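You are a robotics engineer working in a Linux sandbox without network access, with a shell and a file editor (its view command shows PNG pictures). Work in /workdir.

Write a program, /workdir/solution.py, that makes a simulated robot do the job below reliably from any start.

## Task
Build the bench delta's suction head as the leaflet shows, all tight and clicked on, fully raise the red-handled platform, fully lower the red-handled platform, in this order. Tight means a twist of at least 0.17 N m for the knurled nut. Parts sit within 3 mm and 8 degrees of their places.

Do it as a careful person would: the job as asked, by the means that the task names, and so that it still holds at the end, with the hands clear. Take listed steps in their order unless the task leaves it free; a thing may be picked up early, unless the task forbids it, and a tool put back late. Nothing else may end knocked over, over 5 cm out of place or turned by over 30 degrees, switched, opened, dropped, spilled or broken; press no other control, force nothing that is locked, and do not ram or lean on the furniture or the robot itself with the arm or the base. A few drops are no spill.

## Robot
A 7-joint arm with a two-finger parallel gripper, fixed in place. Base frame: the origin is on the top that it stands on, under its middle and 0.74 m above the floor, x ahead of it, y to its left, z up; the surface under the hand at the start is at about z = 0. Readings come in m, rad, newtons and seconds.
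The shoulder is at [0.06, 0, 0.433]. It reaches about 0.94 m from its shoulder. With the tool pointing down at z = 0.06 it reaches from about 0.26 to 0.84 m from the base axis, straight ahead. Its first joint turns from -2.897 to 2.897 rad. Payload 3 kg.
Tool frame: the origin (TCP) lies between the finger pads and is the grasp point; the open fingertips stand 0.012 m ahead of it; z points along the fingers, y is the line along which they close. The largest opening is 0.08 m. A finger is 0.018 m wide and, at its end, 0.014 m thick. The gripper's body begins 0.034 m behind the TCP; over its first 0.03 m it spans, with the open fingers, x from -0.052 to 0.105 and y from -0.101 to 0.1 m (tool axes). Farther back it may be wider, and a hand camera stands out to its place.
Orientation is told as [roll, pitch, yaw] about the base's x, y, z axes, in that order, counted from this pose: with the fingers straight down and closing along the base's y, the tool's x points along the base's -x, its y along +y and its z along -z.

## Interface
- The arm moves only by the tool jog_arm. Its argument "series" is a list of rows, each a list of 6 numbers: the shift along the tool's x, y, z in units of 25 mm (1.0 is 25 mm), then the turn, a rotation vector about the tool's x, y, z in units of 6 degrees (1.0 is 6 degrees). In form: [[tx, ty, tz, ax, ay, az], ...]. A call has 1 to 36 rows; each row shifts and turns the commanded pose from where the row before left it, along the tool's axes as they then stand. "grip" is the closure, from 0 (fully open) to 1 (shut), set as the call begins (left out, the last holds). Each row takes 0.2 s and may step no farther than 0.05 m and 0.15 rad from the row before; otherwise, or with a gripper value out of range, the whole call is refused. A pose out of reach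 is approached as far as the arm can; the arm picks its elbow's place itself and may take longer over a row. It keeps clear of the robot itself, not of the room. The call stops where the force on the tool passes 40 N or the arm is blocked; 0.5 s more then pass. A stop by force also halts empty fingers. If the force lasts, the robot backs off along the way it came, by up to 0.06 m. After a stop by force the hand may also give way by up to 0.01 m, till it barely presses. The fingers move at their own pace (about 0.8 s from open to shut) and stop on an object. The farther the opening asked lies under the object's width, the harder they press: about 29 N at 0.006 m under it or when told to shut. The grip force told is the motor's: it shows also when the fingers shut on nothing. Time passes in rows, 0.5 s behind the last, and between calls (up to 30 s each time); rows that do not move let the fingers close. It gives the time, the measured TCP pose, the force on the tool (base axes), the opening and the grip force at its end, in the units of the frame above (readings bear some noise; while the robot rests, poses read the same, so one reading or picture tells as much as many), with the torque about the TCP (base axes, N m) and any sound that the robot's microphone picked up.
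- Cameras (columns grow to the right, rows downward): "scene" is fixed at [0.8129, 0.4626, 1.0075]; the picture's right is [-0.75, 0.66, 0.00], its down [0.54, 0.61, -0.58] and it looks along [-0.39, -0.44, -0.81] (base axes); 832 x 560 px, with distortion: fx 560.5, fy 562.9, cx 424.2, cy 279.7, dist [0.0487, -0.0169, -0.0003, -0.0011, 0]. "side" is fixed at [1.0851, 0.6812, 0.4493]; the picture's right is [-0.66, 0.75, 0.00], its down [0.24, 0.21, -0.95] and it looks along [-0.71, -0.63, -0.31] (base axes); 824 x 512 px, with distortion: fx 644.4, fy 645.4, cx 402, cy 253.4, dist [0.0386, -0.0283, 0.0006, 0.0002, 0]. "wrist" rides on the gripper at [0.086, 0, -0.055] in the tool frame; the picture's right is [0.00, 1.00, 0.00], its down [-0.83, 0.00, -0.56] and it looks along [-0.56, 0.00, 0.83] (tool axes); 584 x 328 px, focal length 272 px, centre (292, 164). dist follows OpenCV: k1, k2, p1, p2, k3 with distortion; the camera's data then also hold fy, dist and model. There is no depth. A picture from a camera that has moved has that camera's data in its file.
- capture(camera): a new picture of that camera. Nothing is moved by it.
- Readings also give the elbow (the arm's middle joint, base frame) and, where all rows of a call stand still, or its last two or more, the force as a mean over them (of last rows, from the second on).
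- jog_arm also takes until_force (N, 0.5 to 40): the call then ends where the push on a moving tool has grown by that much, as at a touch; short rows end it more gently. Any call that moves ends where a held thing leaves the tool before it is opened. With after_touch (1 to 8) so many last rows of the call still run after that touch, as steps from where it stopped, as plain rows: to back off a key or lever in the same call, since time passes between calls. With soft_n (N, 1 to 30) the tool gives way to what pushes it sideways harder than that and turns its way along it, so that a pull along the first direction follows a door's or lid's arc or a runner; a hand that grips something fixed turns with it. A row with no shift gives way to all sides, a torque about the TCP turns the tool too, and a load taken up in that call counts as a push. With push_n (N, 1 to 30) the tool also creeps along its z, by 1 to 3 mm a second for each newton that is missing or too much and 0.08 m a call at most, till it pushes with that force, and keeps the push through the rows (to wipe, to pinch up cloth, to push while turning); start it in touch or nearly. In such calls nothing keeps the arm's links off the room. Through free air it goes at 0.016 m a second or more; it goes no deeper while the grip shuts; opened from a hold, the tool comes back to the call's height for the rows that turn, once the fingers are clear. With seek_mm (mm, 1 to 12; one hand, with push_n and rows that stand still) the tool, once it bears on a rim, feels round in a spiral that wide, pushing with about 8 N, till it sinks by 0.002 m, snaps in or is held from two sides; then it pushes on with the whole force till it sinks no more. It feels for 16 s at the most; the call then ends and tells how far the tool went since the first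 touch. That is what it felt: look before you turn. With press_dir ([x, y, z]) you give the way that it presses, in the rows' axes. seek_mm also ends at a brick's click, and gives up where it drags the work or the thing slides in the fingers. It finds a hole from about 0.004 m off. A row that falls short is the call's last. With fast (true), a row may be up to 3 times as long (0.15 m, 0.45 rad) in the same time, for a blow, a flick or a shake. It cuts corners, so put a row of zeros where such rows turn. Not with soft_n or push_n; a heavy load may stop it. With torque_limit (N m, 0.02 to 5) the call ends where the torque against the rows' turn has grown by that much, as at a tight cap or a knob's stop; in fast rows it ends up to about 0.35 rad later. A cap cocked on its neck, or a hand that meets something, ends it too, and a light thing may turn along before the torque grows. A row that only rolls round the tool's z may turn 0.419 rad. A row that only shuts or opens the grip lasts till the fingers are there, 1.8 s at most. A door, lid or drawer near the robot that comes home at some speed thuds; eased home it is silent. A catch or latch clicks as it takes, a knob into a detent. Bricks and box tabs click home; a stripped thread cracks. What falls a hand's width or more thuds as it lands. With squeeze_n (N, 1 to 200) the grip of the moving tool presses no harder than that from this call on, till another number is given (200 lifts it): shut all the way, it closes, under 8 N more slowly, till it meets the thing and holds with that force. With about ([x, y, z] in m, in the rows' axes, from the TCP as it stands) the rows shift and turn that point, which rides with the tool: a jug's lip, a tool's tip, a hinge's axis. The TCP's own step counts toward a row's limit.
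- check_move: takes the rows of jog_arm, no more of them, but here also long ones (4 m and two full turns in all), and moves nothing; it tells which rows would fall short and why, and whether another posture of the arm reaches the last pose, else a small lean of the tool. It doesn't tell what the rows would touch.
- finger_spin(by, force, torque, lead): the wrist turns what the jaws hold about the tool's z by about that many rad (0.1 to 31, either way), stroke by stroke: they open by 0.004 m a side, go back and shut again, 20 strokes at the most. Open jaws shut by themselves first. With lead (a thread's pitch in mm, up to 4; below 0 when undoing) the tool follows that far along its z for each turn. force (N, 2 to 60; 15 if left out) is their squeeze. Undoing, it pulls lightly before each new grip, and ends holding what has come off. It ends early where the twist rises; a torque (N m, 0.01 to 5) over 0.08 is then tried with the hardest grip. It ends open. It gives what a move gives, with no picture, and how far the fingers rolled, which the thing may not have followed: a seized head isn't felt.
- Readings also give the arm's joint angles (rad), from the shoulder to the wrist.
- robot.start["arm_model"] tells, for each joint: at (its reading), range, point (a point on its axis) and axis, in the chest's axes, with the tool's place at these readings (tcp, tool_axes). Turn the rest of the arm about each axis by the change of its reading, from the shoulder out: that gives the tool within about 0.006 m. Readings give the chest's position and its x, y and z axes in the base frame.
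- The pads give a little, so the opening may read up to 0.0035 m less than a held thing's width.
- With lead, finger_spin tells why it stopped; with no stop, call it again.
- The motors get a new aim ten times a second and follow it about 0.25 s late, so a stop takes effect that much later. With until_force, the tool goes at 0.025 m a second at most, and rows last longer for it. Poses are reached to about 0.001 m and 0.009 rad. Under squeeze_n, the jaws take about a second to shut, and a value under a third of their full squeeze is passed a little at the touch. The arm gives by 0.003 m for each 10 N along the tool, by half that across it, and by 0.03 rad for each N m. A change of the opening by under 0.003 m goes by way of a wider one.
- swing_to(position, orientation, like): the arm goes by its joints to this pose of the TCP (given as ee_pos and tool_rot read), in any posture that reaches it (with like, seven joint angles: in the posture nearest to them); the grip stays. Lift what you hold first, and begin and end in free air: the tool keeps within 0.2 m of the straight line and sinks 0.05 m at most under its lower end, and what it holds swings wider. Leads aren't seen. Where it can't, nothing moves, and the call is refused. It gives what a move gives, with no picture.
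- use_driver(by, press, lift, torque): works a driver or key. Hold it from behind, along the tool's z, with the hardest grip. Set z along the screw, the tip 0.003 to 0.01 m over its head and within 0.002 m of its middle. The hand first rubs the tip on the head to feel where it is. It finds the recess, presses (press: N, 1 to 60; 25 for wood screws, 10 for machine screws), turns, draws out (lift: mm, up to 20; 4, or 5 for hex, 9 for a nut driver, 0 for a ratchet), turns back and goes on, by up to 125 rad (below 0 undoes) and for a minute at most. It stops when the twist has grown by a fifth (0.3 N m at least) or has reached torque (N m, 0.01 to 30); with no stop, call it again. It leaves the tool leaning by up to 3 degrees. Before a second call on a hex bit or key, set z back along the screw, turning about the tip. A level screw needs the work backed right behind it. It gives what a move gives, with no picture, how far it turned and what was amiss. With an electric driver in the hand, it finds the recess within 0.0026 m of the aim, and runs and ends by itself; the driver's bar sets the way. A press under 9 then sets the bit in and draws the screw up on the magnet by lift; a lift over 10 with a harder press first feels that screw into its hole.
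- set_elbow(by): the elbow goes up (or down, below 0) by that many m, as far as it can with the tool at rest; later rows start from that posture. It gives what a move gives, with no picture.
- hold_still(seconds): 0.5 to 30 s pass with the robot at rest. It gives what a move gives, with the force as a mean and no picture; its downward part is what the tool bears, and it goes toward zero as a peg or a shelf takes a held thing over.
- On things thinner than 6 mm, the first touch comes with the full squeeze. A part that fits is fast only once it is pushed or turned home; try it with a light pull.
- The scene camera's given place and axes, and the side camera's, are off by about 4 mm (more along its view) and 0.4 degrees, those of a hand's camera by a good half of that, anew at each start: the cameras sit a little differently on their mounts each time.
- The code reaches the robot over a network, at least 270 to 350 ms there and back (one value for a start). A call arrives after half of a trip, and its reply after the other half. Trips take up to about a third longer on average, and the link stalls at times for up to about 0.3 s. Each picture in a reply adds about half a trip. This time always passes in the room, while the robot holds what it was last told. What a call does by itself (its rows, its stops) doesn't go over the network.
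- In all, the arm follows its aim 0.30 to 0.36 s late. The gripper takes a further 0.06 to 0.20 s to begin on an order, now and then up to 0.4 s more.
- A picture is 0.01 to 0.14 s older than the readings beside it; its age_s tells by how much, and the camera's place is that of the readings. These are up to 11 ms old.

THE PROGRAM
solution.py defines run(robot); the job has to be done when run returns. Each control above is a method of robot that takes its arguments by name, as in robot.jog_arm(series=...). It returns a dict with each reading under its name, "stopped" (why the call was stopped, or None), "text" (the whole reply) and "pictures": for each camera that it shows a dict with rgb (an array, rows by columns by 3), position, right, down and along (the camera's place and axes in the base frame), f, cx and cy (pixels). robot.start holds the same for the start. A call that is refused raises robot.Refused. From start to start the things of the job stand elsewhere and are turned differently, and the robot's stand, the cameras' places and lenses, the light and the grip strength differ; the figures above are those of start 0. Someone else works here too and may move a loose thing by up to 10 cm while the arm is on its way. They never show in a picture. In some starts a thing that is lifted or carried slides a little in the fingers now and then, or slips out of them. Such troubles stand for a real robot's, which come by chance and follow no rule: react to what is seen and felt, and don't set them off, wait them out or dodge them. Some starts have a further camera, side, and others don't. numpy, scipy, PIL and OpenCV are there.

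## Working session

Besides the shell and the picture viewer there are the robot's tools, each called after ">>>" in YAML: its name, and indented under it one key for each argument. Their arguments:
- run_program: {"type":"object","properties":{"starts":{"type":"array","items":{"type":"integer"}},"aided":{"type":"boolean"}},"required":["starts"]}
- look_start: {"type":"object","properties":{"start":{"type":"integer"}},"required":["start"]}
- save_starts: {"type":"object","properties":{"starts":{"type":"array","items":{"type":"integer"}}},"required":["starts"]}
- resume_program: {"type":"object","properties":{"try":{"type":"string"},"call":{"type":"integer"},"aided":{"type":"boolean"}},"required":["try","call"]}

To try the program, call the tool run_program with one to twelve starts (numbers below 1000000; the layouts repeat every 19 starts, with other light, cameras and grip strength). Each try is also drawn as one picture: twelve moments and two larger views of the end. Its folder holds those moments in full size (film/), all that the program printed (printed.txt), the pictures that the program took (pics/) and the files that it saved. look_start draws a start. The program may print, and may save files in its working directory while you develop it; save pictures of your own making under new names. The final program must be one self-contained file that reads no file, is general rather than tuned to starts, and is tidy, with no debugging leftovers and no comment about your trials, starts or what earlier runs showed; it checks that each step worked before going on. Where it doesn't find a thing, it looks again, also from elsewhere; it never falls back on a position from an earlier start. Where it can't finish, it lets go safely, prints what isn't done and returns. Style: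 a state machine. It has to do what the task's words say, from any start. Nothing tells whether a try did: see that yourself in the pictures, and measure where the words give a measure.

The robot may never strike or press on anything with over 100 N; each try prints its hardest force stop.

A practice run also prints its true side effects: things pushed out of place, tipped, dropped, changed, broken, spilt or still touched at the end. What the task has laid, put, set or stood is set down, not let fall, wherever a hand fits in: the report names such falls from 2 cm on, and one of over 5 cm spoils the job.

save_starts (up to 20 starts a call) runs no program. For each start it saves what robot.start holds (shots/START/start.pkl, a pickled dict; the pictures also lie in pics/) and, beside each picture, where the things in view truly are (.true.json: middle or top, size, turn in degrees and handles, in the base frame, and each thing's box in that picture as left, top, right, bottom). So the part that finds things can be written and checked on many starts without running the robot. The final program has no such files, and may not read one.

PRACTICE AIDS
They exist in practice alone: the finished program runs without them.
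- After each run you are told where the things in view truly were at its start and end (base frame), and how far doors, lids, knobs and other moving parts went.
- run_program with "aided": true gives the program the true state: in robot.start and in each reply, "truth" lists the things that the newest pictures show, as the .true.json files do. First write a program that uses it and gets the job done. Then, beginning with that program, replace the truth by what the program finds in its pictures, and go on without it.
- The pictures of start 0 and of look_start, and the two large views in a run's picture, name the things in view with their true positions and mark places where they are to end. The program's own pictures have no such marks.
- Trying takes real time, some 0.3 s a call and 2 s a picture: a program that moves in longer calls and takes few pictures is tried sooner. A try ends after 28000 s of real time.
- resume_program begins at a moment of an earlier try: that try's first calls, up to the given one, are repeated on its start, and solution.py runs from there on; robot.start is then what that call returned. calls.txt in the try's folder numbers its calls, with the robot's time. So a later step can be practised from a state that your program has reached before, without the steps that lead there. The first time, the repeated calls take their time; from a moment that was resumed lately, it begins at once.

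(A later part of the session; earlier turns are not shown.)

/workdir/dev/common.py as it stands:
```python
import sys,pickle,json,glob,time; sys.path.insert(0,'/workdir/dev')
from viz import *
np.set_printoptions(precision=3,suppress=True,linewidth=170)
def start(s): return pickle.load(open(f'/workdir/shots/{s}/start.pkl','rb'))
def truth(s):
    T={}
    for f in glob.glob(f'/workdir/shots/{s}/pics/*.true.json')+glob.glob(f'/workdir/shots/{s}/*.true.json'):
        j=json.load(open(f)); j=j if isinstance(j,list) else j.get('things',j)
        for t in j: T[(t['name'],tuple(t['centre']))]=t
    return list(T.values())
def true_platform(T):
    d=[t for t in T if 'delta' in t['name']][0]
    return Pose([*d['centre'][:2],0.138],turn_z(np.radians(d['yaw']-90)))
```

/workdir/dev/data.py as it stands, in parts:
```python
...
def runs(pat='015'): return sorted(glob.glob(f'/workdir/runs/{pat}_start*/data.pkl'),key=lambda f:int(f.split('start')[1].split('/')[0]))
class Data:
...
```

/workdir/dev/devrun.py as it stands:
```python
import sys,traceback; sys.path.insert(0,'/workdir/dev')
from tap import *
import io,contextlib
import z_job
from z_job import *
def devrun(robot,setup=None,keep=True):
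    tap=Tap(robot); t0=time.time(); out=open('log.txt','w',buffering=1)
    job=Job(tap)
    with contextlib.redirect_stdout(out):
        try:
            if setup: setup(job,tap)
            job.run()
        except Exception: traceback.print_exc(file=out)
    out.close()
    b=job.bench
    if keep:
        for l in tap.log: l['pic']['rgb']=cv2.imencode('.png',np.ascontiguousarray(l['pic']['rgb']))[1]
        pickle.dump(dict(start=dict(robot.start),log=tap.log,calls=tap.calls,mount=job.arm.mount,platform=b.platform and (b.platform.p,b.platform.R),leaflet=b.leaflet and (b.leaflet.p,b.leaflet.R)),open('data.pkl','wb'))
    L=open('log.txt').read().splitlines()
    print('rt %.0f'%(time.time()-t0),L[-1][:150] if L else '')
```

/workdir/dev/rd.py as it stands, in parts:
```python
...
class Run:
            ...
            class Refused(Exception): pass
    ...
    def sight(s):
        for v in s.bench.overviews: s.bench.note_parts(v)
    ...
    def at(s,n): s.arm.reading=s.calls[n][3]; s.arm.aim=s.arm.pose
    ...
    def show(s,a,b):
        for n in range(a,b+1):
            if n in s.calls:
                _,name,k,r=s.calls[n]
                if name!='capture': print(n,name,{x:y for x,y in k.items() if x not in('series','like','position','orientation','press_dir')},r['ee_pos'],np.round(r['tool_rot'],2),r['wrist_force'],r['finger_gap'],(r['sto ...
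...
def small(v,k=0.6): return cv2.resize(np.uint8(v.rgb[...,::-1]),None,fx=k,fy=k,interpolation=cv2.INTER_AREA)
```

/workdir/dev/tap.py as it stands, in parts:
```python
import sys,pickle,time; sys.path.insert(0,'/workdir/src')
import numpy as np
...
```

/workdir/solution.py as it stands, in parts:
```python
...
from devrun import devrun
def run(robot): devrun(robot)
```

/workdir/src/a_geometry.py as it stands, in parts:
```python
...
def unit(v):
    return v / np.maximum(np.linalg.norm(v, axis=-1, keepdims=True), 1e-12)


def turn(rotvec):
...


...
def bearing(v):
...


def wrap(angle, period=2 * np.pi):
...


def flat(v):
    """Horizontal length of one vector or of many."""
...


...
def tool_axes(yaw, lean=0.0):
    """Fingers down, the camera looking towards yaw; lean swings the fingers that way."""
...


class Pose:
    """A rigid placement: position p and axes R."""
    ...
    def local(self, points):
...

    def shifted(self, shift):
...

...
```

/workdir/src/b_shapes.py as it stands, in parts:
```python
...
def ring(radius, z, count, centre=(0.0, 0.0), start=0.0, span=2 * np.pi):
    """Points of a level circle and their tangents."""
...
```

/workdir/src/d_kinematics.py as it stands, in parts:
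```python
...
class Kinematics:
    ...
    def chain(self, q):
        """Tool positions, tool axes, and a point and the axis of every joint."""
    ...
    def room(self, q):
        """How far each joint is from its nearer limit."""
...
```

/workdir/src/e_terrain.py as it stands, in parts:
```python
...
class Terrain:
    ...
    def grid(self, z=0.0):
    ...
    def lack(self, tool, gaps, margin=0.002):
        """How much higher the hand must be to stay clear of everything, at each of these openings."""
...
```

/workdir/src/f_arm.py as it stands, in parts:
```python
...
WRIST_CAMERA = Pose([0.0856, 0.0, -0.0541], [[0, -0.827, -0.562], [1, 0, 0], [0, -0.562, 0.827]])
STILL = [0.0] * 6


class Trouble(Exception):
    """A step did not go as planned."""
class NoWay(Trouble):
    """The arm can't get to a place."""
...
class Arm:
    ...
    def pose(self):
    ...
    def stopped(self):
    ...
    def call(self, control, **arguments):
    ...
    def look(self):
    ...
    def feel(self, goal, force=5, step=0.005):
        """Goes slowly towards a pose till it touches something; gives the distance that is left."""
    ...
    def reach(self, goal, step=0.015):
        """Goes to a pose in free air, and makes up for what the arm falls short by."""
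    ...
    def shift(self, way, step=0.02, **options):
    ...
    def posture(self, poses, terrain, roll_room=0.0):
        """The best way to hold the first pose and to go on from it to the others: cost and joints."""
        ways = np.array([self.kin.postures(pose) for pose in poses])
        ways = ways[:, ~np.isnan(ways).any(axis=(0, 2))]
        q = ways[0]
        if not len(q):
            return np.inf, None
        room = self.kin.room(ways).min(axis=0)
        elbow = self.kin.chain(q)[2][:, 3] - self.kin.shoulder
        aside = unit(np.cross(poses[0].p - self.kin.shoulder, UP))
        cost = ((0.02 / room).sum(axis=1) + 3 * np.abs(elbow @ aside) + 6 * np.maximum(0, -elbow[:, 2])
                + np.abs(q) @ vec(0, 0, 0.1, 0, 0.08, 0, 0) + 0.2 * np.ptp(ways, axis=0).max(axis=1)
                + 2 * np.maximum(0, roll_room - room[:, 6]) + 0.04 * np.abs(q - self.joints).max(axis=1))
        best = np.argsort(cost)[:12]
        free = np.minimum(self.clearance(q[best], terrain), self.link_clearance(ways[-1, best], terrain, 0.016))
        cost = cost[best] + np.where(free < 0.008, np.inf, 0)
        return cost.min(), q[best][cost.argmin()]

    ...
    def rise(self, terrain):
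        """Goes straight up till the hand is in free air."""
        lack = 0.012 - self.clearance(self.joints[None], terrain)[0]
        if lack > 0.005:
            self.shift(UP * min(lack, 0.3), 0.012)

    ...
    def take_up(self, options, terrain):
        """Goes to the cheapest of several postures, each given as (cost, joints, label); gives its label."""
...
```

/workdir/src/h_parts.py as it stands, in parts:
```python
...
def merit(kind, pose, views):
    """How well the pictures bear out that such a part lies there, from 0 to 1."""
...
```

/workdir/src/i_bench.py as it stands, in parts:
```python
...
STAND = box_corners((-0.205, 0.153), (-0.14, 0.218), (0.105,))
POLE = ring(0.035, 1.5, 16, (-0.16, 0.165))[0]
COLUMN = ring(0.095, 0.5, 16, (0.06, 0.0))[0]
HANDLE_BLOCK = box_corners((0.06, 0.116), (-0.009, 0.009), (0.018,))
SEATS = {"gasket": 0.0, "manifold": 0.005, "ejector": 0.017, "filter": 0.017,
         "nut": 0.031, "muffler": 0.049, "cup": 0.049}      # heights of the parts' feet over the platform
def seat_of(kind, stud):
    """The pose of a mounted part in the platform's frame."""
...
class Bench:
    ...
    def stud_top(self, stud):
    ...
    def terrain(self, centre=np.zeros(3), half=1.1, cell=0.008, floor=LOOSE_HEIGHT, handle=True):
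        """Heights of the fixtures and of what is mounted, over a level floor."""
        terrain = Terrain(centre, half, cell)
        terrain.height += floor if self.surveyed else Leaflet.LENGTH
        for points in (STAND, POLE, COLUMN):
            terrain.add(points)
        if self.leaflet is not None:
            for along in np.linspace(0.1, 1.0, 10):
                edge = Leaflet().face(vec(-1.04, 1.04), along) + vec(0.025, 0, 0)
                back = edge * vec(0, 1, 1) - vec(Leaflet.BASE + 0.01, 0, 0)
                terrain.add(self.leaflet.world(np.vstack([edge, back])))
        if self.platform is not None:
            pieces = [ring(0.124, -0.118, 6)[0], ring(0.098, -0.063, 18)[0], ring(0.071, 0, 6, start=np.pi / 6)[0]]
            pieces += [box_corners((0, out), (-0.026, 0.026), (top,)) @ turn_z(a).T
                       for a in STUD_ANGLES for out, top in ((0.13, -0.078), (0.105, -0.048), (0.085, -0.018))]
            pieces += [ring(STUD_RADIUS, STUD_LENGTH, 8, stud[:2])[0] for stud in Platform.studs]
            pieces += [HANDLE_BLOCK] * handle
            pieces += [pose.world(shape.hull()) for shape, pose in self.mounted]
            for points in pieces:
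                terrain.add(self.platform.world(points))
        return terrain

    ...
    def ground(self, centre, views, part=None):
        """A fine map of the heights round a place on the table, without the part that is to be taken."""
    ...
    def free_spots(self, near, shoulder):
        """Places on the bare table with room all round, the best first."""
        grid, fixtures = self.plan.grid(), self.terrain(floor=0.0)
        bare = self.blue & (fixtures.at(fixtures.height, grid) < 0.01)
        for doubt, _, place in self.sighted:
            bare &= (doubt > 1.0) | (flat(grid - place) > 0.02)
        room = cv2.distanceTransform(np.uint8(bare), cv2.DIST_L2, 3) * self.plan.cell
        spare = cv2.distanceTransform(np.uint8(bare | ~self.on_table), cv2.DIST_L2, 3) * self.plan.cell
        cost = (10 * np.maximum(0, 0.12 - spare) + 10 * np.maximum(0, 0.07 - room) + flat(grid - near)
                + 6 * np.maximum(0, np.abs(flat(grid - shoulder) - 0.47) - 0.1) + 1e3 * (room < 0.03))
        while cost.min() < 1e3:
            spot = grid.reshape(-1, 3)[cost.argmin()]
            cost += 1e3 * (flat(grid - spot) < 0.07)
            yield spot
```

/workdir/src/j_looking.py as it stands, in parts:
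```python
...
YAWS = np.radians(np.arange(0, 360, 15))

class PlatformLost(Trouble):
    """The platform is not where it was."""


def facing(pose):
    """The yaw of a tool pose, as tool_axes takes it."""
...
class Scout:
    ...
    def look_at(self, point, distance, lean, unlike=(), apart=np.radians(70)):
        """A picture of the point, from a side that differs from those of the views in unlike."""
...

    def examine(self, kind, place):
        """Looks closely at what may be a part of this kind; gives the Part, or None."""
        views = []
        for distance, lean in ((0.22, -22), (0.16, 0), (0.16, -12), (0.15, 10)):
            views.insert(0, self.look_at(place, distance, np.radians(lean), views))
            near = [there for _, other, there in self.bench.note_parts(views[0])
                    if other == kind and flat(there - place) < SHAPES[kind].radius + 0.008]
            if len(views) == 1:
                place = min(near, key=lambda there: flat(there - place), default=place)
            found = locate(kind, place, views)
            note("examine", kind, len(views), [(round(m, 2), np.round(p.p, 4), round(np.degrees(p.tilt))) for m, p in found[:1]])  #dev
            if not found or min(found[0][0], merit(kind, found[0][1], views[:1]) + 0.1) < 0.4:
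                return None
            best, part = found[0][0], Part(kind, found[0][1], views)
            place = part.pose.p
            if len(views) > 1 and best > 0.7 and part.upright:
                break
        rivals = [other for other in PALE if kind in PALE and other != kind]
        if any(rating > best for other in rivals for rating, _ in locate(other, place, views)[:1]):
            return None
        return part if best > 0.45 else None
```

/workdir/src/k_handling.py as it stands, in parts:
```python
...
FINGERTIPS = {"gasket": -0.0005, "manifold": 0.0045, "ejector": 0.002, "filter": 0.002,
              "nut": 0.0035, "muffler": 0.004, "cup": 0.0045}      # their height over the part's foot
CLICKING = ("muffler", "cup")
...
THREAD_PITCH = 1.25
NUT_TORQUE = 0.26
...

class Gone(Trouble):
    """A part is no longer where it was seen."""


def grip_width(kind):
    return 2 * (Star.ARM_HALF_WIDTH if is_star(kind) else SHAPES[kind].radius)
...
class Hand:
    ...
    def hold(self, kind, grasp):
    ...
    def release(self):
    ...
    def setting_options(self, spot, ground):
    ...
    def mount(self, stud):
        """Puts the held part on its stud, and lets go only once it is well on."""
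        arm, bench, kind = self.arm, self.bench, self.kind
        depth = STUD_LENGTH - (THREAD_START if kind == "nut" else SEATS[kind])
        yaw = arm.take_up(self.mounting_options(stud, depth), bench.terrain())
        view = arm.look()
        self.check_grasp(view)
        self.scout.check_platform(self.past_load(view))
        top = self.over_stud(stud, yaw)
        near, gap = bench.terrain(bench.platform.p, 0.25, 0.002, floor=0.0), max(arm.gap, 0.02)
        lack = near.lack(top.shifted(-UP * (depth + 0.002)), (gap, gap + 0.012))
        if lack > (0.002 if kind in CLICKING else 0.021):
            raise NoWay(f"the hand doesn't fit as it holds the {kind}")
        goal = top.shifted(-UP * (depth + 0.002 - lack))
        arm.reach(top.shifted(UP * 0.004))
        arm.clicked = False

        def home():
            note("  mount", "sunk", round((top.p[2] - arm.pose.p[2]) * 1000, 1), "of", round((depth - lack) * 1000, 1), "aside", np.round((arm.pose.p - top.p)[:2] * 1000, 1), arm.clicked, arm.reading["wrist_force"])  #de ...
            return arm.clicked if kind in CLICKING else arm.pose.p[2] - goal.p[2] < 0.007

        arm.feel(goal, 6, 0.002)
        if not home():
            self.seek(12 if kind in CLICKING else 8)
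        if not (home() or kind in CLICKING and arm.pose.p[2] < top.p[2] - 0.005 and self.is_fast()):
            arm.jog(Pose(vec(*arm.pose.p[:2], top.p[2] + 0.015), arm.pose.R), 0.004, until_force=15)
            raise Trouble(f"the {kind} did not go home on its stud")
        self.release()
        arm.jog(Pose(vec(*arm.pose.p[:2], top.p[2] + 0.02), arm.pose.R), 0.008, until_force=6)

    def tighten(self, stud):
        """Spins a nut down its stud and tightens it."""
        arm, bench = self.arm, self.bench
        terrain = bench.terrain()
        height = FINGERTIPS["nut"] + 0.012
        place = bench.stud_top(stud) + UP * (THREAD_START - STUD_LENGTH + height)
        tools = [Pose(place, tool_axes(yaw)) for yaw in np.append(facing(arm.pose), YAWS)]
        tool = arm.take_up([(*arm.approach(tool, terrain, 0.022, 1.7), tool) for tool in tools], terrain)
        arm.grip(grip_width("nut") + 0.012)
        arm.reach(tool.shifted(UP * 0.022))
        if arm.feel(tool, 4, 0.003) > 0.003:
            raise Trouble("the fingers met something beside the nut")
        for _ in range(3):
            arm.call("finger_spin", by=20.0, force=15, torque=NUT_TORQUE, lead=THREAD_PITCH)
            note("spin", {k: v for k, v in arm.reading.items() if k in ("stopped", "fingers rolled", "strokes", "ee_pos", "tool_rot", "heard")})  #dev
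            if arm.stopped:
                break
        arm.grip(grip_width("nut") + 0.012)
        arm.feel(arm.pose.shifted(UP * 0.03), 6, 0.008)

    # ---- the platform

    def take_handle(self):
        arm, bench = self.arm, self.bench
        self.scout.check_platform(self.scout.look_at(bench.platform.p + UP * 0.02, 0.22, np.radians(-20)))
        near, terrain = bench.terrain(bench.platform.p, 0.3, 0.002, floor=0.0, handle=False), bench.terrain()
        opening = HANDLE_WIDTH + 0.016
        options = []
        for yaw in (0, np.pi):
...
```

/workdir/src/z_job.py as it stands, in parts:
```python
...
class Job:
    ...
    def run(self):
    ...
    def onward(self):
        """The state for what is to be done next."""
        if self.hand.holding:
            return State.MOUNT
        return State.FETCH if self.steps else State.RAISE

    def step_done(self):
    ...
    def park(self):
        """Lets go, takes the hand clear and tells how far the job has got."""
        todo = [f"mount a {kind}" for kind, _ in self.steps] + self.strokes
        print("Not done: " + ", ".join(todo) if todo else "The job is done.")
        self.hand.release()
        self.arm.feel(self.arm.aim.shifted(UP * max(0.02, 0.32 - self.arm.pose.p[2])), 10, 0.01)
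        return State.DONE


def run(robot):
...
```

View /workdir/v/a.png

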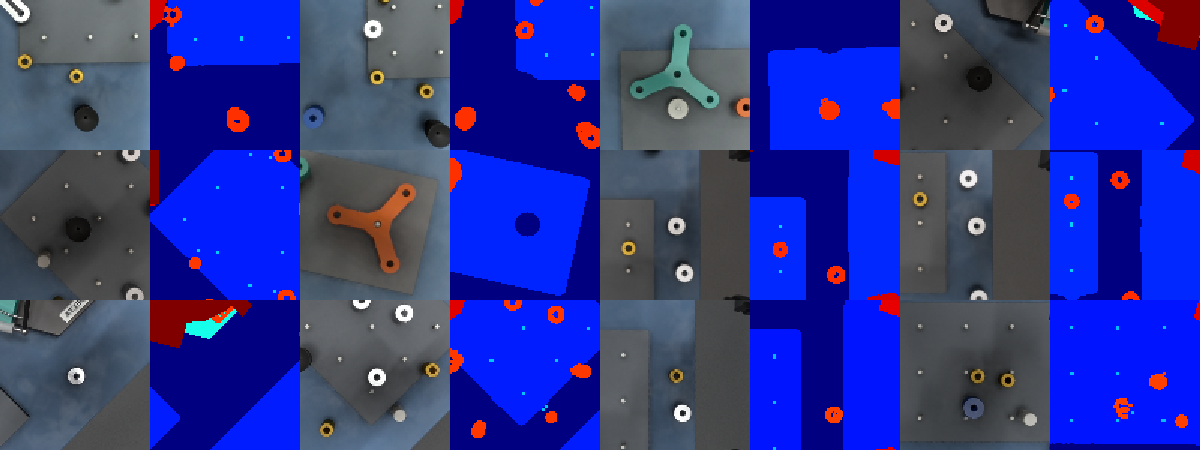

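```bash
cd /workdir/dev; cat > t20.py <<'E'
from rd import *
r=Run('017_start7'); r.show(200,209); print(r.calls[204][3]['joint angles'],r.arm.kin.low,r.arm.kin.high)
r.show(139,150)
for n in (140,141,144,146,147,148): 
    if n in r.calls: print(n,r.calls[n][3].get('joint angles'))
print([n for n in range(140,195) if n not in r.calls]); r.show(165,194)
E
python t20.py | cut -c1-170
```

```text
200 jog_arm {} [-0.1297, 0.4191, 0.0341] [ 0.   -0.52  2.26] [0.1, 0.8, -0.4] 0.0293  
201 jog_arm {} [-0.1298, 0.42, 0.0343] [ 0.   -0.52  2.26] [0.5, 0.0, 1.0] 0.0293  
202 jog_arm {'until_force': 4} [-0.1288, 0.4201, 0.0166] [ 0.   -0.53  2.26] [-0.2, 0.1, 0.4] 0.0293  
203 jog_arm {'grip': 1.0} [-0.1288, 0.4201, 0.0166] [ 0.   -0.53  2.26] [-0.4, -1.2, 0.4] 0.016  
204 jog_arm {} [-0.1287, 0.4204, 0.0411] [ 0.   -0.52  2.26] [-0.8, 0.2, -1.0] 0.016  
205 jog_arm {} [-0.1307, 0.4195, 0.2978] [-0.   -0.52  2.26] [-0.7, 1.3, 0.7] 0.016  
206 jog_arm {} [-0.1307, 0.4196, 0.2977] [ 0.   -0.52  2.26] [0.4, 0.0, 0.6] 0.016  
207 jog_arm {} [-0.1307, 0.4196, 0.2977] [ 0.   -0.52  2.26] [0.1, -0.4, 0.4] 0.016  
208 jog_arm {} [-0.1309, 0.4202, 0.321] [ 0.   -0.52  2.26] [0.1, 0.3, -0.5] 0.016  
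209 jog_arm {} [-0.1309, 0.4203, 0.3209] [ 0.   -0.52  2.26] [-0.6, -0.8, -0.4] 0.016  
[2.084, 0.702, -0.059, 2.234, 2.698, 0.339, -2.896] [-2.8623 -1.7279 -2.8623  0.1047 -2.8623 -0.576  -3.6477] [2.8623 1.7279 2.8623 3.0369 2.8623 3.1241 2.0769]
139 jog_arm {'grip': 1.0} [0.0085, 0.3409, 0.0143] [ 0.   -0.08 -2.28] [-0.4, 0.0, -0.5] 0.0158  
140 jog_arm {} [0.0097, 0.3407, 0.0394] [ 0.   -0.08 -2.28] [0.2, 0.1, -1.1] 0.0158  
141 jog_arm {} [0.0087, 0.3404, 0.0684] [ 0.   -0.08 -2.28] [-0.3, -0.3, -0.3] 0.0158  
144 swing_to {} [0.0091, 0.3397, 0.1497] [ 0.   -0.08 -2.28] [-0.4, 0.0, -0.1] 0.0158  
145 swing_to {} [-0.1114, 0.3538, 0.1719] [0.   0.38 2.03] [0.6, 0.3, -0.2] 0.0158  
147 jog_arm {} [-0.1113, 0.3533, 0.4715] [0.   0.38 2.03] [-0.3, -0.2, -1.3] 0.0158  
140 [1.597, 0.623, 0.182, 2.663, 0.499, -0.093, -2.751]
141 [1.651, 0.508, 0.15, 2.709, 0.555, -0.019, -2.772]
144 [1.859, 0.171, -0.086, 2.826, 0.368, 0.215, -2.592]
146 [2.011, 0.262, 0.01, 2.473, -0.002, 0.791, -0.003]
147 [2.044, -0.253, -0.019, 2.197, -0.003, 1.581, 0.0]
[142, 143, 148, 149, 150, 152, 154, 155, 156, 157, 159, 161, 162, 164, 166, 168, 170, 171, 172, 173, 175, 177]
165 swing_to {} [-0.1124, 0.3531, 0.4712] [0.   0.38 2.03] [-0.4, 0.0, -0.7] 0.0158  
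167 swing_to {} [-0.1124, 0.3531, 0.4712] [0.   0.38 2.03] [0.3, -0.2, 0.0] 0.0158  
169 swing_to {} [-0.1124, 0.3531, 0.4712] [0.   0.38 2.03] [-0.1, -0.2, 0.1] 0.0158  
174 swing_to {} [-0.1124, 0.3531, 0.4712] [0.   0.38 2.03] [-0.4, -0.4, -0.2] 0.0158  
176 swing_to {} [-0.1124, 0.3531, 0.4712] [0.   0.38 2.03] [0.2, 0.7, -0.2] 0.0158  
178 swing_to {} [-0.1315, 0.4239, 0.1711] [0.   0.39 1.99] [-0.3, 0.2, -0.4] 0.0158  
180 swing_to {} [-0.1291, 0.418, 0.0687] [-0.   -0.17  2.1 ] [-0.3, -0.1, -0.9] 0.0158  
181 jog_arm {'until_force': 5} [-0.1294, 0.4171, 0.0223] [-0.   -0.17  2.1 ] [-0.5, 0.0, 0.9] 0.0158  
182 jog_arm {'until_force': 2.5} [-0.1284, 0.4179, 0.0147] [-0.   -0.17  2.1 ] [0.3, 0.1, 0.5] 0.0158 stopped in row 10: the force on the tool changed by as much  
183 jog_arm {} [-0.1285, 0.4179, 0.0156] [-0.   -0.17  2.1 ] [0.4, 0.1, -0.1] 0.0158  
184 jog_arm {'grip': 0.6525} [-0.1284, 0.4178, 0.0155] [-0.   -0.18  2.1 ] [-0.2, -0.5, -0.1] 0.0279  
185 jog_arm {} [-0.1281, 0.4178, 0.0451] [-0.   -0.18  2.1 ] [-0.8, 0.1, -0.3] 0.0279  
186 jog_arm {} [-0.1294, 0.4177, 0.0661] [-0.   -0.18  2.1 ] [0.0, -0.4, -0.4] 0.0279  
187 swing_to {} [-0.1345, 0.431, 0.1435] [0.   0.38 2.  ] [0.3, -0.2, -0.4] 0.0279  
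189 swing_to {} [-0.1274, 0.4224, 0.0945] [ 0.   -0.   -2.72] [-0.4, 0.0, 1.0] 0.0279  
191 swing_to {} [-0.1203, 0.4284, 0.086] [0.   0.21 0.42] [1.2, -0.2, 0.0] 0.0279  
193 swing_to {} [-0.1352, 0.4312, 0.0775] [-0.   -0.18 -1.14] [1.2, -0.3, 0.3] 0.0279  
```

```bash
cd /workdir/dev; cat > t20.py <<'E'
from rd import *
for n in range(19):
    T=[t for t in truth(n) if 'delta' not in t['name']]; B=[np.degrees(bearing(np.array(t['centre'])-vec(.06,0,0))) for t in T]; print(n,round(min(B)),round(max(B)),end=' | ')
r=Run('017_start7'); r.sight(); b=r.bench; h=r.hand; a=r.arm
print()
def info(q):
    p,R,pts,ax=a.kin.chain(q[None]); e,w=pts[0,3],pts[0,4]; L=np.linspace(e,w,9)
    return np.round(q,2),'tcp',np.round(p[0],2),'pole dist',round(flat(L-vec(-.16,.165,0)).min(),3)
def fake(control,**k):
    if control=='swing_to': print('  swing',*info(np.array(k['like'])))
    raise r.job.robot.Refused()
a.call=fake
r.at(141); print('from',*info(a.joints))
h.hold('filter',Pose([0,0,0.004],turn(vec(0,np.pi/2,0))))
a.rise=lambda t:None
try: r.job.scout.look_at(vec(-.13,.42,0),0.26,np.radians(-22))
except NoWay: pass
for n in (144,145,147,178,180): print(n,*info(np.array(r.calls[n][3]['joint angles'])))
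cv2.imwrite('/workdir/v/a.png',np.hstack([cv2.resize(small(v,1),(600,400),interpolation=cv2.INTER_AREA) for v in r.fixed]))
E
python t20.py | cut -c1-400 | head -24
```

```text
0 -58 68 | 1 -59 62 | 2 -67 53 | 3 -66 41 | 4 -55 59 | 5 -16 72 | 6 19 95 | 7 -2 99 | 8 -22 78 | 9 -74 68 | 10 -67 39 | 11 -25 62 | 12 -61 -16 | 13 -114 -10 | 14 23 99 | 15 -70 62 | 16 -19 78 | 17 -116 -7 | 18 -63 40 | 
from [ 1.65  0.51  0.15  2.71  0.56 -0.02 -2.77] tcp [0.01 0.34 0.07] pole dist 0.184
  swing [ 1.96  0.41  0.03  2.22 -0.02  0.9   0.01] tcp [-0.13  0.42  0.17] pole dist 0.136
  swing [ 1.96  0.41  0.03  2.22 -0.02  0.9   0.01] tcp [-0.13  0.42  0.17] pole dist 0.136
  swing [ 1.81  0.17 -0.05  2.83  0.34  0.21 -2.57] tcp [0.01 0.34 0.15] pole dist 0.183
  swing [ 1.81  0.17 -0.05  2.83  0.34  0.21 -2.57] tcp [0.01 0.34 0.15] pole dist 0.183
  swing [ 1.93  0.24  0.06  2.22 -0.02  1.07  0.01] tcp [-0.13  0.42  0.25] pole dist 0.136
  swing [ 2.04  0.39  0.01  2.25 -0.23  0.86 -0.29] tcp [-0.13  0.42  0.17] pole dist 0.121
  swing [ 2.04  0.39  0.01  2.25 -0.23  0.86 -0.29] tcp [-0.13  0.42  0.17] pole dist 0.121
  swing [ 1.81  0.17 -0.05  2.83  0.34  0.21 -2.57] tcp [0.01 0.34 0.15] pole dist 0.183
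  swing [ 2.15  0.22 -0.09  2.26 -0.17  1.02 -0.35] tcp [-0.13  0.42  0.25] pole dist 0.114
  swing [ 1.81  0.17 -0.05  2.83  0.34  0.21 -2.57] tcp [0.01 0.34 0.15] pole dist 0.183
  swing [ 1.96  0.36  0.11  2.33 -0.53  0.75 -0.53] tcp [-0.13  0.42  0.17] pole dist 0.122
  swing [ 1.96  0.36  0.11  2.33 -0.53  0.75 -0.53] tcp [-0.13  0.42  0.17] pole dist 0.122
  swing [ 1.81  0.17 -0.05  2.83  0.34  0.21 -2.57] tcp [0.01 0.34 0.15] pole dist 0.183
  swing [ 1.81  0.17 -0.05  2.83  0.34  0.21 -2.57] tcp [0.01 0.34 0.15] pole dist 0.183
  swing [ 1.51 -0.2   0.22  2.84  0.19  0.57 -2.45] tcp [0.01 0.35 0.25] pole dist 0.187
  swing [ 2.05  0.39 -0.11  2.25  0.28  0.86  0.25] tcp [-0.13  0.42  0.17] pole dist 0.133
  swing [ 2.05  0.39 -0.11  2.25  0.28  0.86  0.25] tcp [-0.13  0.42  0.17] pole dist 0.133
  swing [ 1.81  0.17 -0.05  2.83  0.34  0.21 -2.57] tcp [0.01 0.34 0.15] pole dist 0.183
  swing [ 1.81  0.17 -0.05  2.83  0.34  0.21 -2.57] tcp [0.01 0.34 0.15] pole dist 0.183
  swing [ 2.03  0.22 -0.1   2.25  0.22  1.03  0.31] tcp [-0.13  0.42  0.25] pole dist 0.141
144 [ 1.86  0.17 -0.09  2.83  0.37  0.22 -2.59] tcp [0.01 0.34 0.15] pole dist 0.18
145 [ 2.01  0.26  0.01  2.47 -0.    0.79 -0.  ] tcp [-0.11  0.35  0.17] pole dist 0.127
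```

View /workdir/v/a.png

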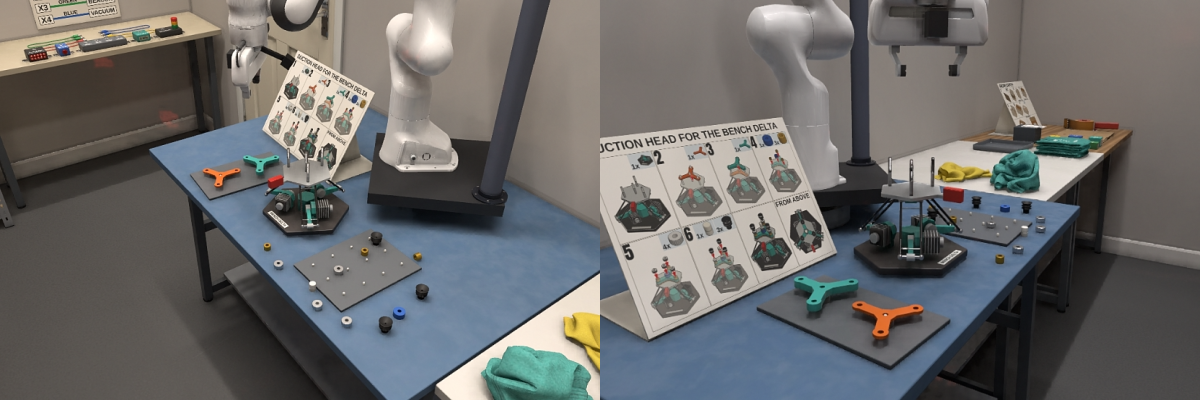

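```bash
cd /workdir; cat > dev/ed.py <<'E'
def sub(f,a,b):
    f='/workdir/'+f; s=open(f).read(); assert s.count(a)==1,(f,a,s.count(a)); open(f,'w').write(s.replace(a,b))
E
python - <<'E'
import sys; sys.path.insert(0,'dev')
from ed import sub
sub('src/i_bench.py','POLE = ring(0.035, 1.5, 16, (-0.16, 0.165))[0]\n','')
sub('src/i_bench.py','for points in (STAND, POLE, COLUMN):','for points in (STAND, COLUMN, ring(0.015, 1.5, 16, POST[:2])[0]):')
sub('src/f_arm.py','STILL = [0.0] * 6\n','STILL = [0.0] * 6\nPOST = vec(-0.16, 0.165, 0.0)       # it rises from the robot\'s own stand\n')
sub('src/f_arm.py','''        elbow = self.kin.chain(q)[2][:, 3] - self.kin.shoulder
''','''        points = self.kin.chain(q)[2]
        elbow = points[:, 3] - self.kin.shoulder
        post = flat(np.linspace(points[:, 3], points[:, 4], 4) - POST).min(axis=0)
''')
sub('src/f_arm.py','''                + 2 * np.maximum(0, roll_room - room[:, 6])''','''                + 15 * np.maximum(0, 0.17 - post)
                + 2 * np.maximum(0, roll_room - room[:, 6])''')
sub('src/f_arm.py','''        if lack > 0.005:
            self.shift(UP * min(lack, 0.3), 0.012)''','''        if 0.005 < lack < 0.5:
            self.feel(self.aim.shifted(UP * lack), 15, 0.012)''')
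sub('src/i_bench.py','''        cost = (10 * np.maximum(0, 0.12 - spare)''','''        toward_post = unit((grid - shoulder)[..., :2]) @ unit((POST - shoulder)[:2])
        cost = (5 * np.maximum(0, toward_post - 0.45) + 10 * np.maximum(0, 0.12 - spare)''')
sub('src/i_bench.py',''' + 10 * np.maximum(0, 0.07 - room) + flat(grid - near)
                + 6 * np.maximum(0, np.abs(flat(grid - shoulder) - 0.47) - 0.1) + 1e3 * (room < 0.03))''','''
                + 10 * np.maximum(0, 0.07 - room) + 6 * np.maximum(0, np.abs(flat(grid - shoulder) - 0.47) - 0.1)
                + flat(grid - near) + 1e3 * (room < 0.03))''')
sub('src/k_handling.py','''        lack = near.lack(top.shifted(-UP * (depth + 0.002)), (gap, gap + 0.012))
        if lack > (0.002 if kind in CLICKING else 0.021):
            raise NoWay(f"the hand doesn't fit as it holds the {kind}")
        goal = top.shifted(-UP * (depth + 0.002 - lack))
''','''        lack = near.lack(top.shifted(-UP * depth), (gap, gap + 0.012))
        if lack > (0.002 if kind in CLICKING else 0.02):
            raise NoWay(f"the hand doesn't fit as it holds the {kind}")
''')
sub('src/k_handling.py','''arm.pose.p[2] - goal.p[2] < 0.007

        arm.feel(goal, 6, 0.002)''','''top.p[2] - arm.pose.p[2] > depth - max(lack + 0.002, 0.005)

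        arm.feel(top.shifted(-UP * (depth + 0.003)), 6, 0.002)''')
sub('src/k_handling.py','''        arm.feel(top.shifted(-UP * (depth + 0.003)), 6, 0.002)
        if not home():''','''        arm.feel(top.shifted(-UP * (depth + 0.003)), 6, 0.002)
        if not home():''')
s=open('src/k_handling.py').read()
a=s.index('    def tighten(self'); b=s.index('    # ---- the platform')
s=s[:a]+'''    def tighten(self, stud):
        """Spins a nut down its stud and tightens it."""
        arm, bench, opening = self.arm, self.bench, grip_width("nut") + 0.012
        terrain = bench.terrain()
        hover = bench.stud_top(stud) + UP * 0.027
        tools = [Pose(hover, tool_axes(yaw)) for yaw in np.append(facing(arm.pose), YAWS)]
        options = [(*arm.posture([tool, tool.shifted(-UP * 0.04)], terrain, 1.7), tool) for tool in tools]
        tool = arm.take_up(options, terrain)
        arm.grip(opening)
        arm.reach(tool)
        foot = SEATS["nut"] + self.scout.over_seat("nut", stud, arm.look())
        grip = tool.shifted(UP * (bench.platform.p[2] + foot + FINGERTIPS["nut"] + 0.0125 - hover[2]))
        if arm.feel(grip, 4, 0.003) > 0.003:
            raise Trouble("the fingers met something beside the nut")
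        while not arm.stopped.startswith("the twist") and arm.pose.p[2] > grip.p[2] - (foot - SEATS["nut"]) - 0.003:
            before = arm.pose.p[2]
            arm.call("finger_spin", by=float(np.clip(31 - 3000 * (grip.p[2] - before), 10, 31)), force=15,
                     torque=NUT_TORQUE, lead=THREAD_PITCH)
            note("spin", {k: v for k, v in arm.reading.items() if k in ("stopped", "fingers rolled", "strokes", "ee_pos", "tool_rot", "heard")})  #dev
            if arm.stopped or arm.pose.p[2] > before - 0.0005:
                break
        tight = "torque asked for" in arm.stopped
        arm.grip(opening)
        arm.feel(Pose(vec(*arm.pose.p[:2], hover[2]), arm.pose.R), 6, 0.008)
        if not tight or self.scout.over_seat("nut", stud, arm.look()) > 0.0025:
            raise Trouble("the nut is not tight on its seat")

'''+s[b:]
s=s.replace('while not arm.stopped.startswith("the twist") and arm.pose','while arm.pose')
open('src/k_handling.py','w').write(s)
sub('src/j_looking.py','''    def examine(self''','''    def over_seat(self, kind, stud, view):
        """How far a part that is on a stud stands over its seat."""
        seat = self.bench.platform @ seat_of(kind, stud)
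        spread = vec(0.0004, 0.0004, 0.001, 0, 0, 0)
        poses = [fit(SHAPES[kind], seat.shifted(UP * z), [view], spread, (2, 1.5)) for z in np.arange(0, 0.0121, 0.0015)]
        merits = [merit(kind, pose, [view]) for pose in poses]
        note("over seat", np.round(merits, 2), round((poses[np.argmax(merits)].p[2] - seat.p[2]) * 1000, 1))  #dev
        if max(merits) < 0.3:
            raise Gone(f"no {kind} is seen on the stud")
        return poses[np.argmax(merits)].p[2] - seat.p[2]

    def examine(self''')
sub('src/k_handling.py','''class Gone(Trouble):
    """A part is no longer where it was seen."""


''','')
sub('src/j_looking.py','''class PlatformLost''','''class Gone(Trouble):
    """A part is not where it was taken to be."""


class PlatformLost''')
sub('src/z_job.py','''        self.hand.release()
        self.arm.feel''','''        if self.hand.holding:
            self.arm.feel(self.arm.aim.shifted(-UP * self.arm.pose.p[2]), 3, 0.02)
        self.hand.release()
        self.arm.feel''')
E
cat > dev/build.py <<'E'
import glob,sys,re
dev=len(sys.argv)>1
out=[]
for f in sorted(glob.glob('/workdir/src/[a-z]_*.py')):
    L=[l for l in open(f).read().splitlines() if not (l.endswith('#dev') and (not dev or re.match(r'from \w+ import \*',l)))]
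    out.append('\n'.join(L).strip('\n'))
head=open('/workdir/src/header.txt').read()
s=head+'\n\n\n'.join(out)+'\n'
if dev:
    t=open('/workdir/dev/tap.py').read().replace("; sys.path.insert(0,'/workdir/src')","")
    d=open('/workdir/dev/devrun.py').read(); d=d[d.index('def devrun'):]
    s+='\nimport io,contextlib,traceback\n'+t+d+'\n'+(open(sys.argv[1]).read() if sys.argv[1].endswith('.py') else 'def run(robot): devrun(robot)\n')
open('/workdir/solution.py','w').write(s); compile(s,'s','exec'); print(len(s.splitlines()),'lines')
E
cat > src/header.txt <<'E'
"""Builds the bench delta's suction head, then raises and lowers its platform.

Everything is found by fitting the kit's shapes to the edges in the wrist camera's pictures.
Each part is examined, picked up, put on its stud by feel and checked; one that is not
upright is first stood up on the bare table. The state machine is the class Job at the end.
"""

E
cat > dev/summ.py <<'E'
import sys,glob,re
for d in sorted(glob.glob(f'/workdir/runs/{sys.argv[1]}_start*'),key=lambda d:int(d.split('start')[1])):
    n=int(d.split('start')[1]); L=open(d+'/log.txt').read().splitlines(); last=''; out=[]
    for l in L:
        m=re.match(r">> (\w+) \[(.*)\] t (\S+) call (\d+)",l)
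        if m: last=m; continue
        if re.match(r'[A-Z_]+: ',l) or 'Error' in l or l.startswith('set down') or 'thud' in l or 'crack' in l or 'its limit' in l or 'blocked' in l:
            out.append(f"   [{last.group(2).replace(chr(39),'')} c{last.group(4)}] {l.strip()[:110]}")
    ref=sum('REFUSED' in l for l in L); seeks=sum('seek_mm' in l for l in L)
    print(f'== {n} (layout {n%19}) t={last.group(3)} refused {ref}:',[l[:60] for l in L if l.startswith(('The job','Not done'))])
    k=int(sys.argv[2]) if len(sys.argv)>2 else 8
    print('\n'.join(out[:k]+['   ... %d more'%(len(out)-k)]*(len(out)>k)))
E
python dev/build.py dev && python -c "import solution" && cd dev && cat > t21.py <<'E'
from rd import *
r=Run('017_start7'); r.sight(); b=r.bench
print([np.round(s,2) for _,s in zip(range(5),b.free_spots(vec(0,.34,0),r.arm.kin.shoulder))])
h=r.hand; r.at(141); R=tool_axes(0,np.radians(30)); h.hold('filter',Pose(R.T@vec(0.003,0,-0.007),R.T@turn(vec(0,-np.pi/2,0))))
R2=tool_axes(0,np.radians(-45)); G2=Pose(R2.T@vec(-0.003,0,-0.007),R2.T@turn(vec(0,np.pi/2,0)))
for G in (h.grasp,G2):
  h.hold('filter',G)
  for _,spot in zip(range(5),b.free_spots(vec(0,.34,0),r.arm.kin.shoulder)):
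    t=time.time(); o=h.setting_options(spot,b.ground(spot,b.overviews)); print(spot,len(o),np.round(sorted(c for c,_,_ in o)[:3],2),round(time.time()-t,1))
E
python t21.py
```

```text
1973 lines
[array([ 0.15, -0.36,  0.  ]), array([ 0.62, -0.15,  0.  ]), array([ 0.18, -0.43,  0.  ]), array([0.53, 0.21, 0.  ]), array([ 0.09, -0.32,  0.  ])]
[ 0.15 -0.36  0.  ] 37 [1.36 1.41 1.51] 0.5
[ 0.62 -0.15  0.  ] 23 [1.39 1.4  1.46] 0.4
[ 0.18 -0.43  0.  ] 20 [1.5  1.5  1.52] 0.3
[0.53 0.21 0.  ] 8 [1.39 1.43 1.43] 0.2
[ 0.09 -0.32  0.  ] 52 [1.29 1.32 1.35] 0.6
[ 0.15 -0.36  0.  ] 35 [1.33 1.34 1.37] 0.5
[ 0.62 -0.15  0.  ] 7 [1.66 1.73 1.79] 0.2
[ 0.18 -0.43  0.  ] 22 [1.32 1.34 1.34] 0.3
[0.53 0.21 0.  ] 12 [1.22 1.23 1.26] 0.3
[ 0.09 -0.32  0.  ] 63 [1.17 1.22 1.25] 0.7
```

```bash
cd /workdir/dev; cat > t22.py <<'E'
from data import *
for f in runs():
    d=Data(f); b=d.bench; g=b.plan.grid()[b.on_table]; P=b.platform; sh=vec(.06,0,0)
    (cx,cy),(w,h),a=cv2.minAreaRect(np.float32(g[:,:2])); L=(g-sh)@P.R
    T=[(np.array(t['centre'])-sh)@P.R for t in truth(d.n)]
    print(d.n,'rect-plat %.0f'%np.degrees(wrap(np.radians(a)-bearing(P.R[:,0]),np.pi/2)),'leaf-plat %.0f'%np.degrees(wrap(bearing(b.leaflet.R[:,0])-bearing(P.R[:,0]))),'table rel shoulder',L.min(0)[:2].round(2),L.max(0)[:2].round(2),'parts',np.min(T,0)[:2].round(2),np.max(T,0)[:2].round(2),'leaf',((b.leaflet.p-sh)@P.R)[:2].round(2))
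E
python t22.py
```

```text
0 rect-plat -0 leaf-plat -2 table rel shoulder [-0.29 -0.68] [0.54 0.52] parts [ 0.13 -0.41] [0.49 0.33] leaf [ 0.12 -0.42]
1 rect-plat 0 leaf-plat -4 table rel shoulder [-0.36 -0.75] [0.47 0.46] parts [ 0.15 -0.38] [0.45 0.29] leaf [ 0.06 -0.4 ]
2 rect-plat -0 leaf-plat -2 table rel shoulder [-0.35 -0.78] [0.49 0.42] parts [ 0.15 -0.48] [0.44 0.24] leaf [ 0.1  -0.51]
5 rect-plat -0 leaf-plat -10 table rel shoulder [-0.29 -0.84] [0.57 0.35] parts [ 0.2  -0.52] [0.52 0.22] leaf [ 0.12 -0.5 ]
6 rect-plat 11 leaf-plat 99 table rel shoulder [-0.32 -0.27] [1.   0.71] parts [-0.11  0.23] [0.64 0.51] leaf [0.63 0.25]
7 rect-plat -0 leaf-plat -3 table rel shoulder [-0.28 -0.66] [0.56 0.56] parts [ 0.2  -0.32] [0.51 0.4 ] leaf [ 0.17 -0.33]
9 rect-plat -0 leaf-plat -4 table rel shoulder [-0.41 -0.79] [0.43 0.41] parts [ 0.09 -0.46] [0.42 0.25] leaf [-0.01 -0.49]
11 rect-plat 0 leaf-plat -3 table rel shoulder [-0.29 -0.96] [0.55 0.26] parts [ 0.21 -0.66] [0.51 0.1 ] leaf [ 0.13 -0.7 ]
12 rect-plat 0 leaf-plat 0 table rel shoulder [-0.65 -0.18] [0.18 1.03] parts [-0.2  0.2] [0.15 0.83] leaf [-0.22  0.12]
15 rect-plat 0 leaf-plat 1 table rel shoulder [-0.34 -0.79] [0.49 0.41] parts [ 0.11 -0.54] [0.45 0.24] leaf [ 0.06 -0.39]
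16 rect-plat -0 leaf-plat -8 table rel shoulder [-0.3  -0.87] [0.54 0.36] parts [ 0.21 -0.52] [0.52 0.21] leaf [ 0.13 -0.56]
18 rect-plat -0 leaf-plat 7 table rel shoulder [-0.29 -0.78] [0.56 0.42] parts [ 0.24 -0.47] [0.5  0.26] leaf [ 0.1  -0.45]
```

```bash
cd /workdir; python - <<'E'
import sys; sys.path.insert(0,'dev')
from ed import sub
sub('src/i_bench.py','''        while cost.min() < 1e3:''','''        if self.leaflet is not None:        # the wall is behind it
            cost += 10 * np.maximum(0, -0.02 - self.leaflet.local(grid)[..., 0])
        while cost.min() < 1e3:''')
sub('src/i_bench.py','5 * np.maximum(0, toward_post - 0.45)','4 * np.maximum(0, toward_post - 0.6)')
E
cd dev; python t21.py | head -6; cd ..; python dev/build.py dev
```

```text
[array([ 0.62, -0.15,  0.  ]), array([0.53, 0.21, 0.  ]), array([0.45, 0.31, 0.  ]), array([ 0.68, -0.1 ,  0.  ]), array([-0.06,  0.56,  0.  ])]
[ 0.62 -0.15  0.  ] 23 [1.39 1.4  1.46] 0.5
[0.53 0.21 0.  ] 8 [1.39 1.43 1.43] 0.2
[0.45 0.31 0.  ] 3 [1.38 1.4  1.61] 0.2
[ 0.68 -0.1   0.  ] 33 [1.35 1.36 1.38] 0.4
[-0.06  0.56  0.  ] 3 [1.38 1.53 1.59] 0.2
1975 lines
```

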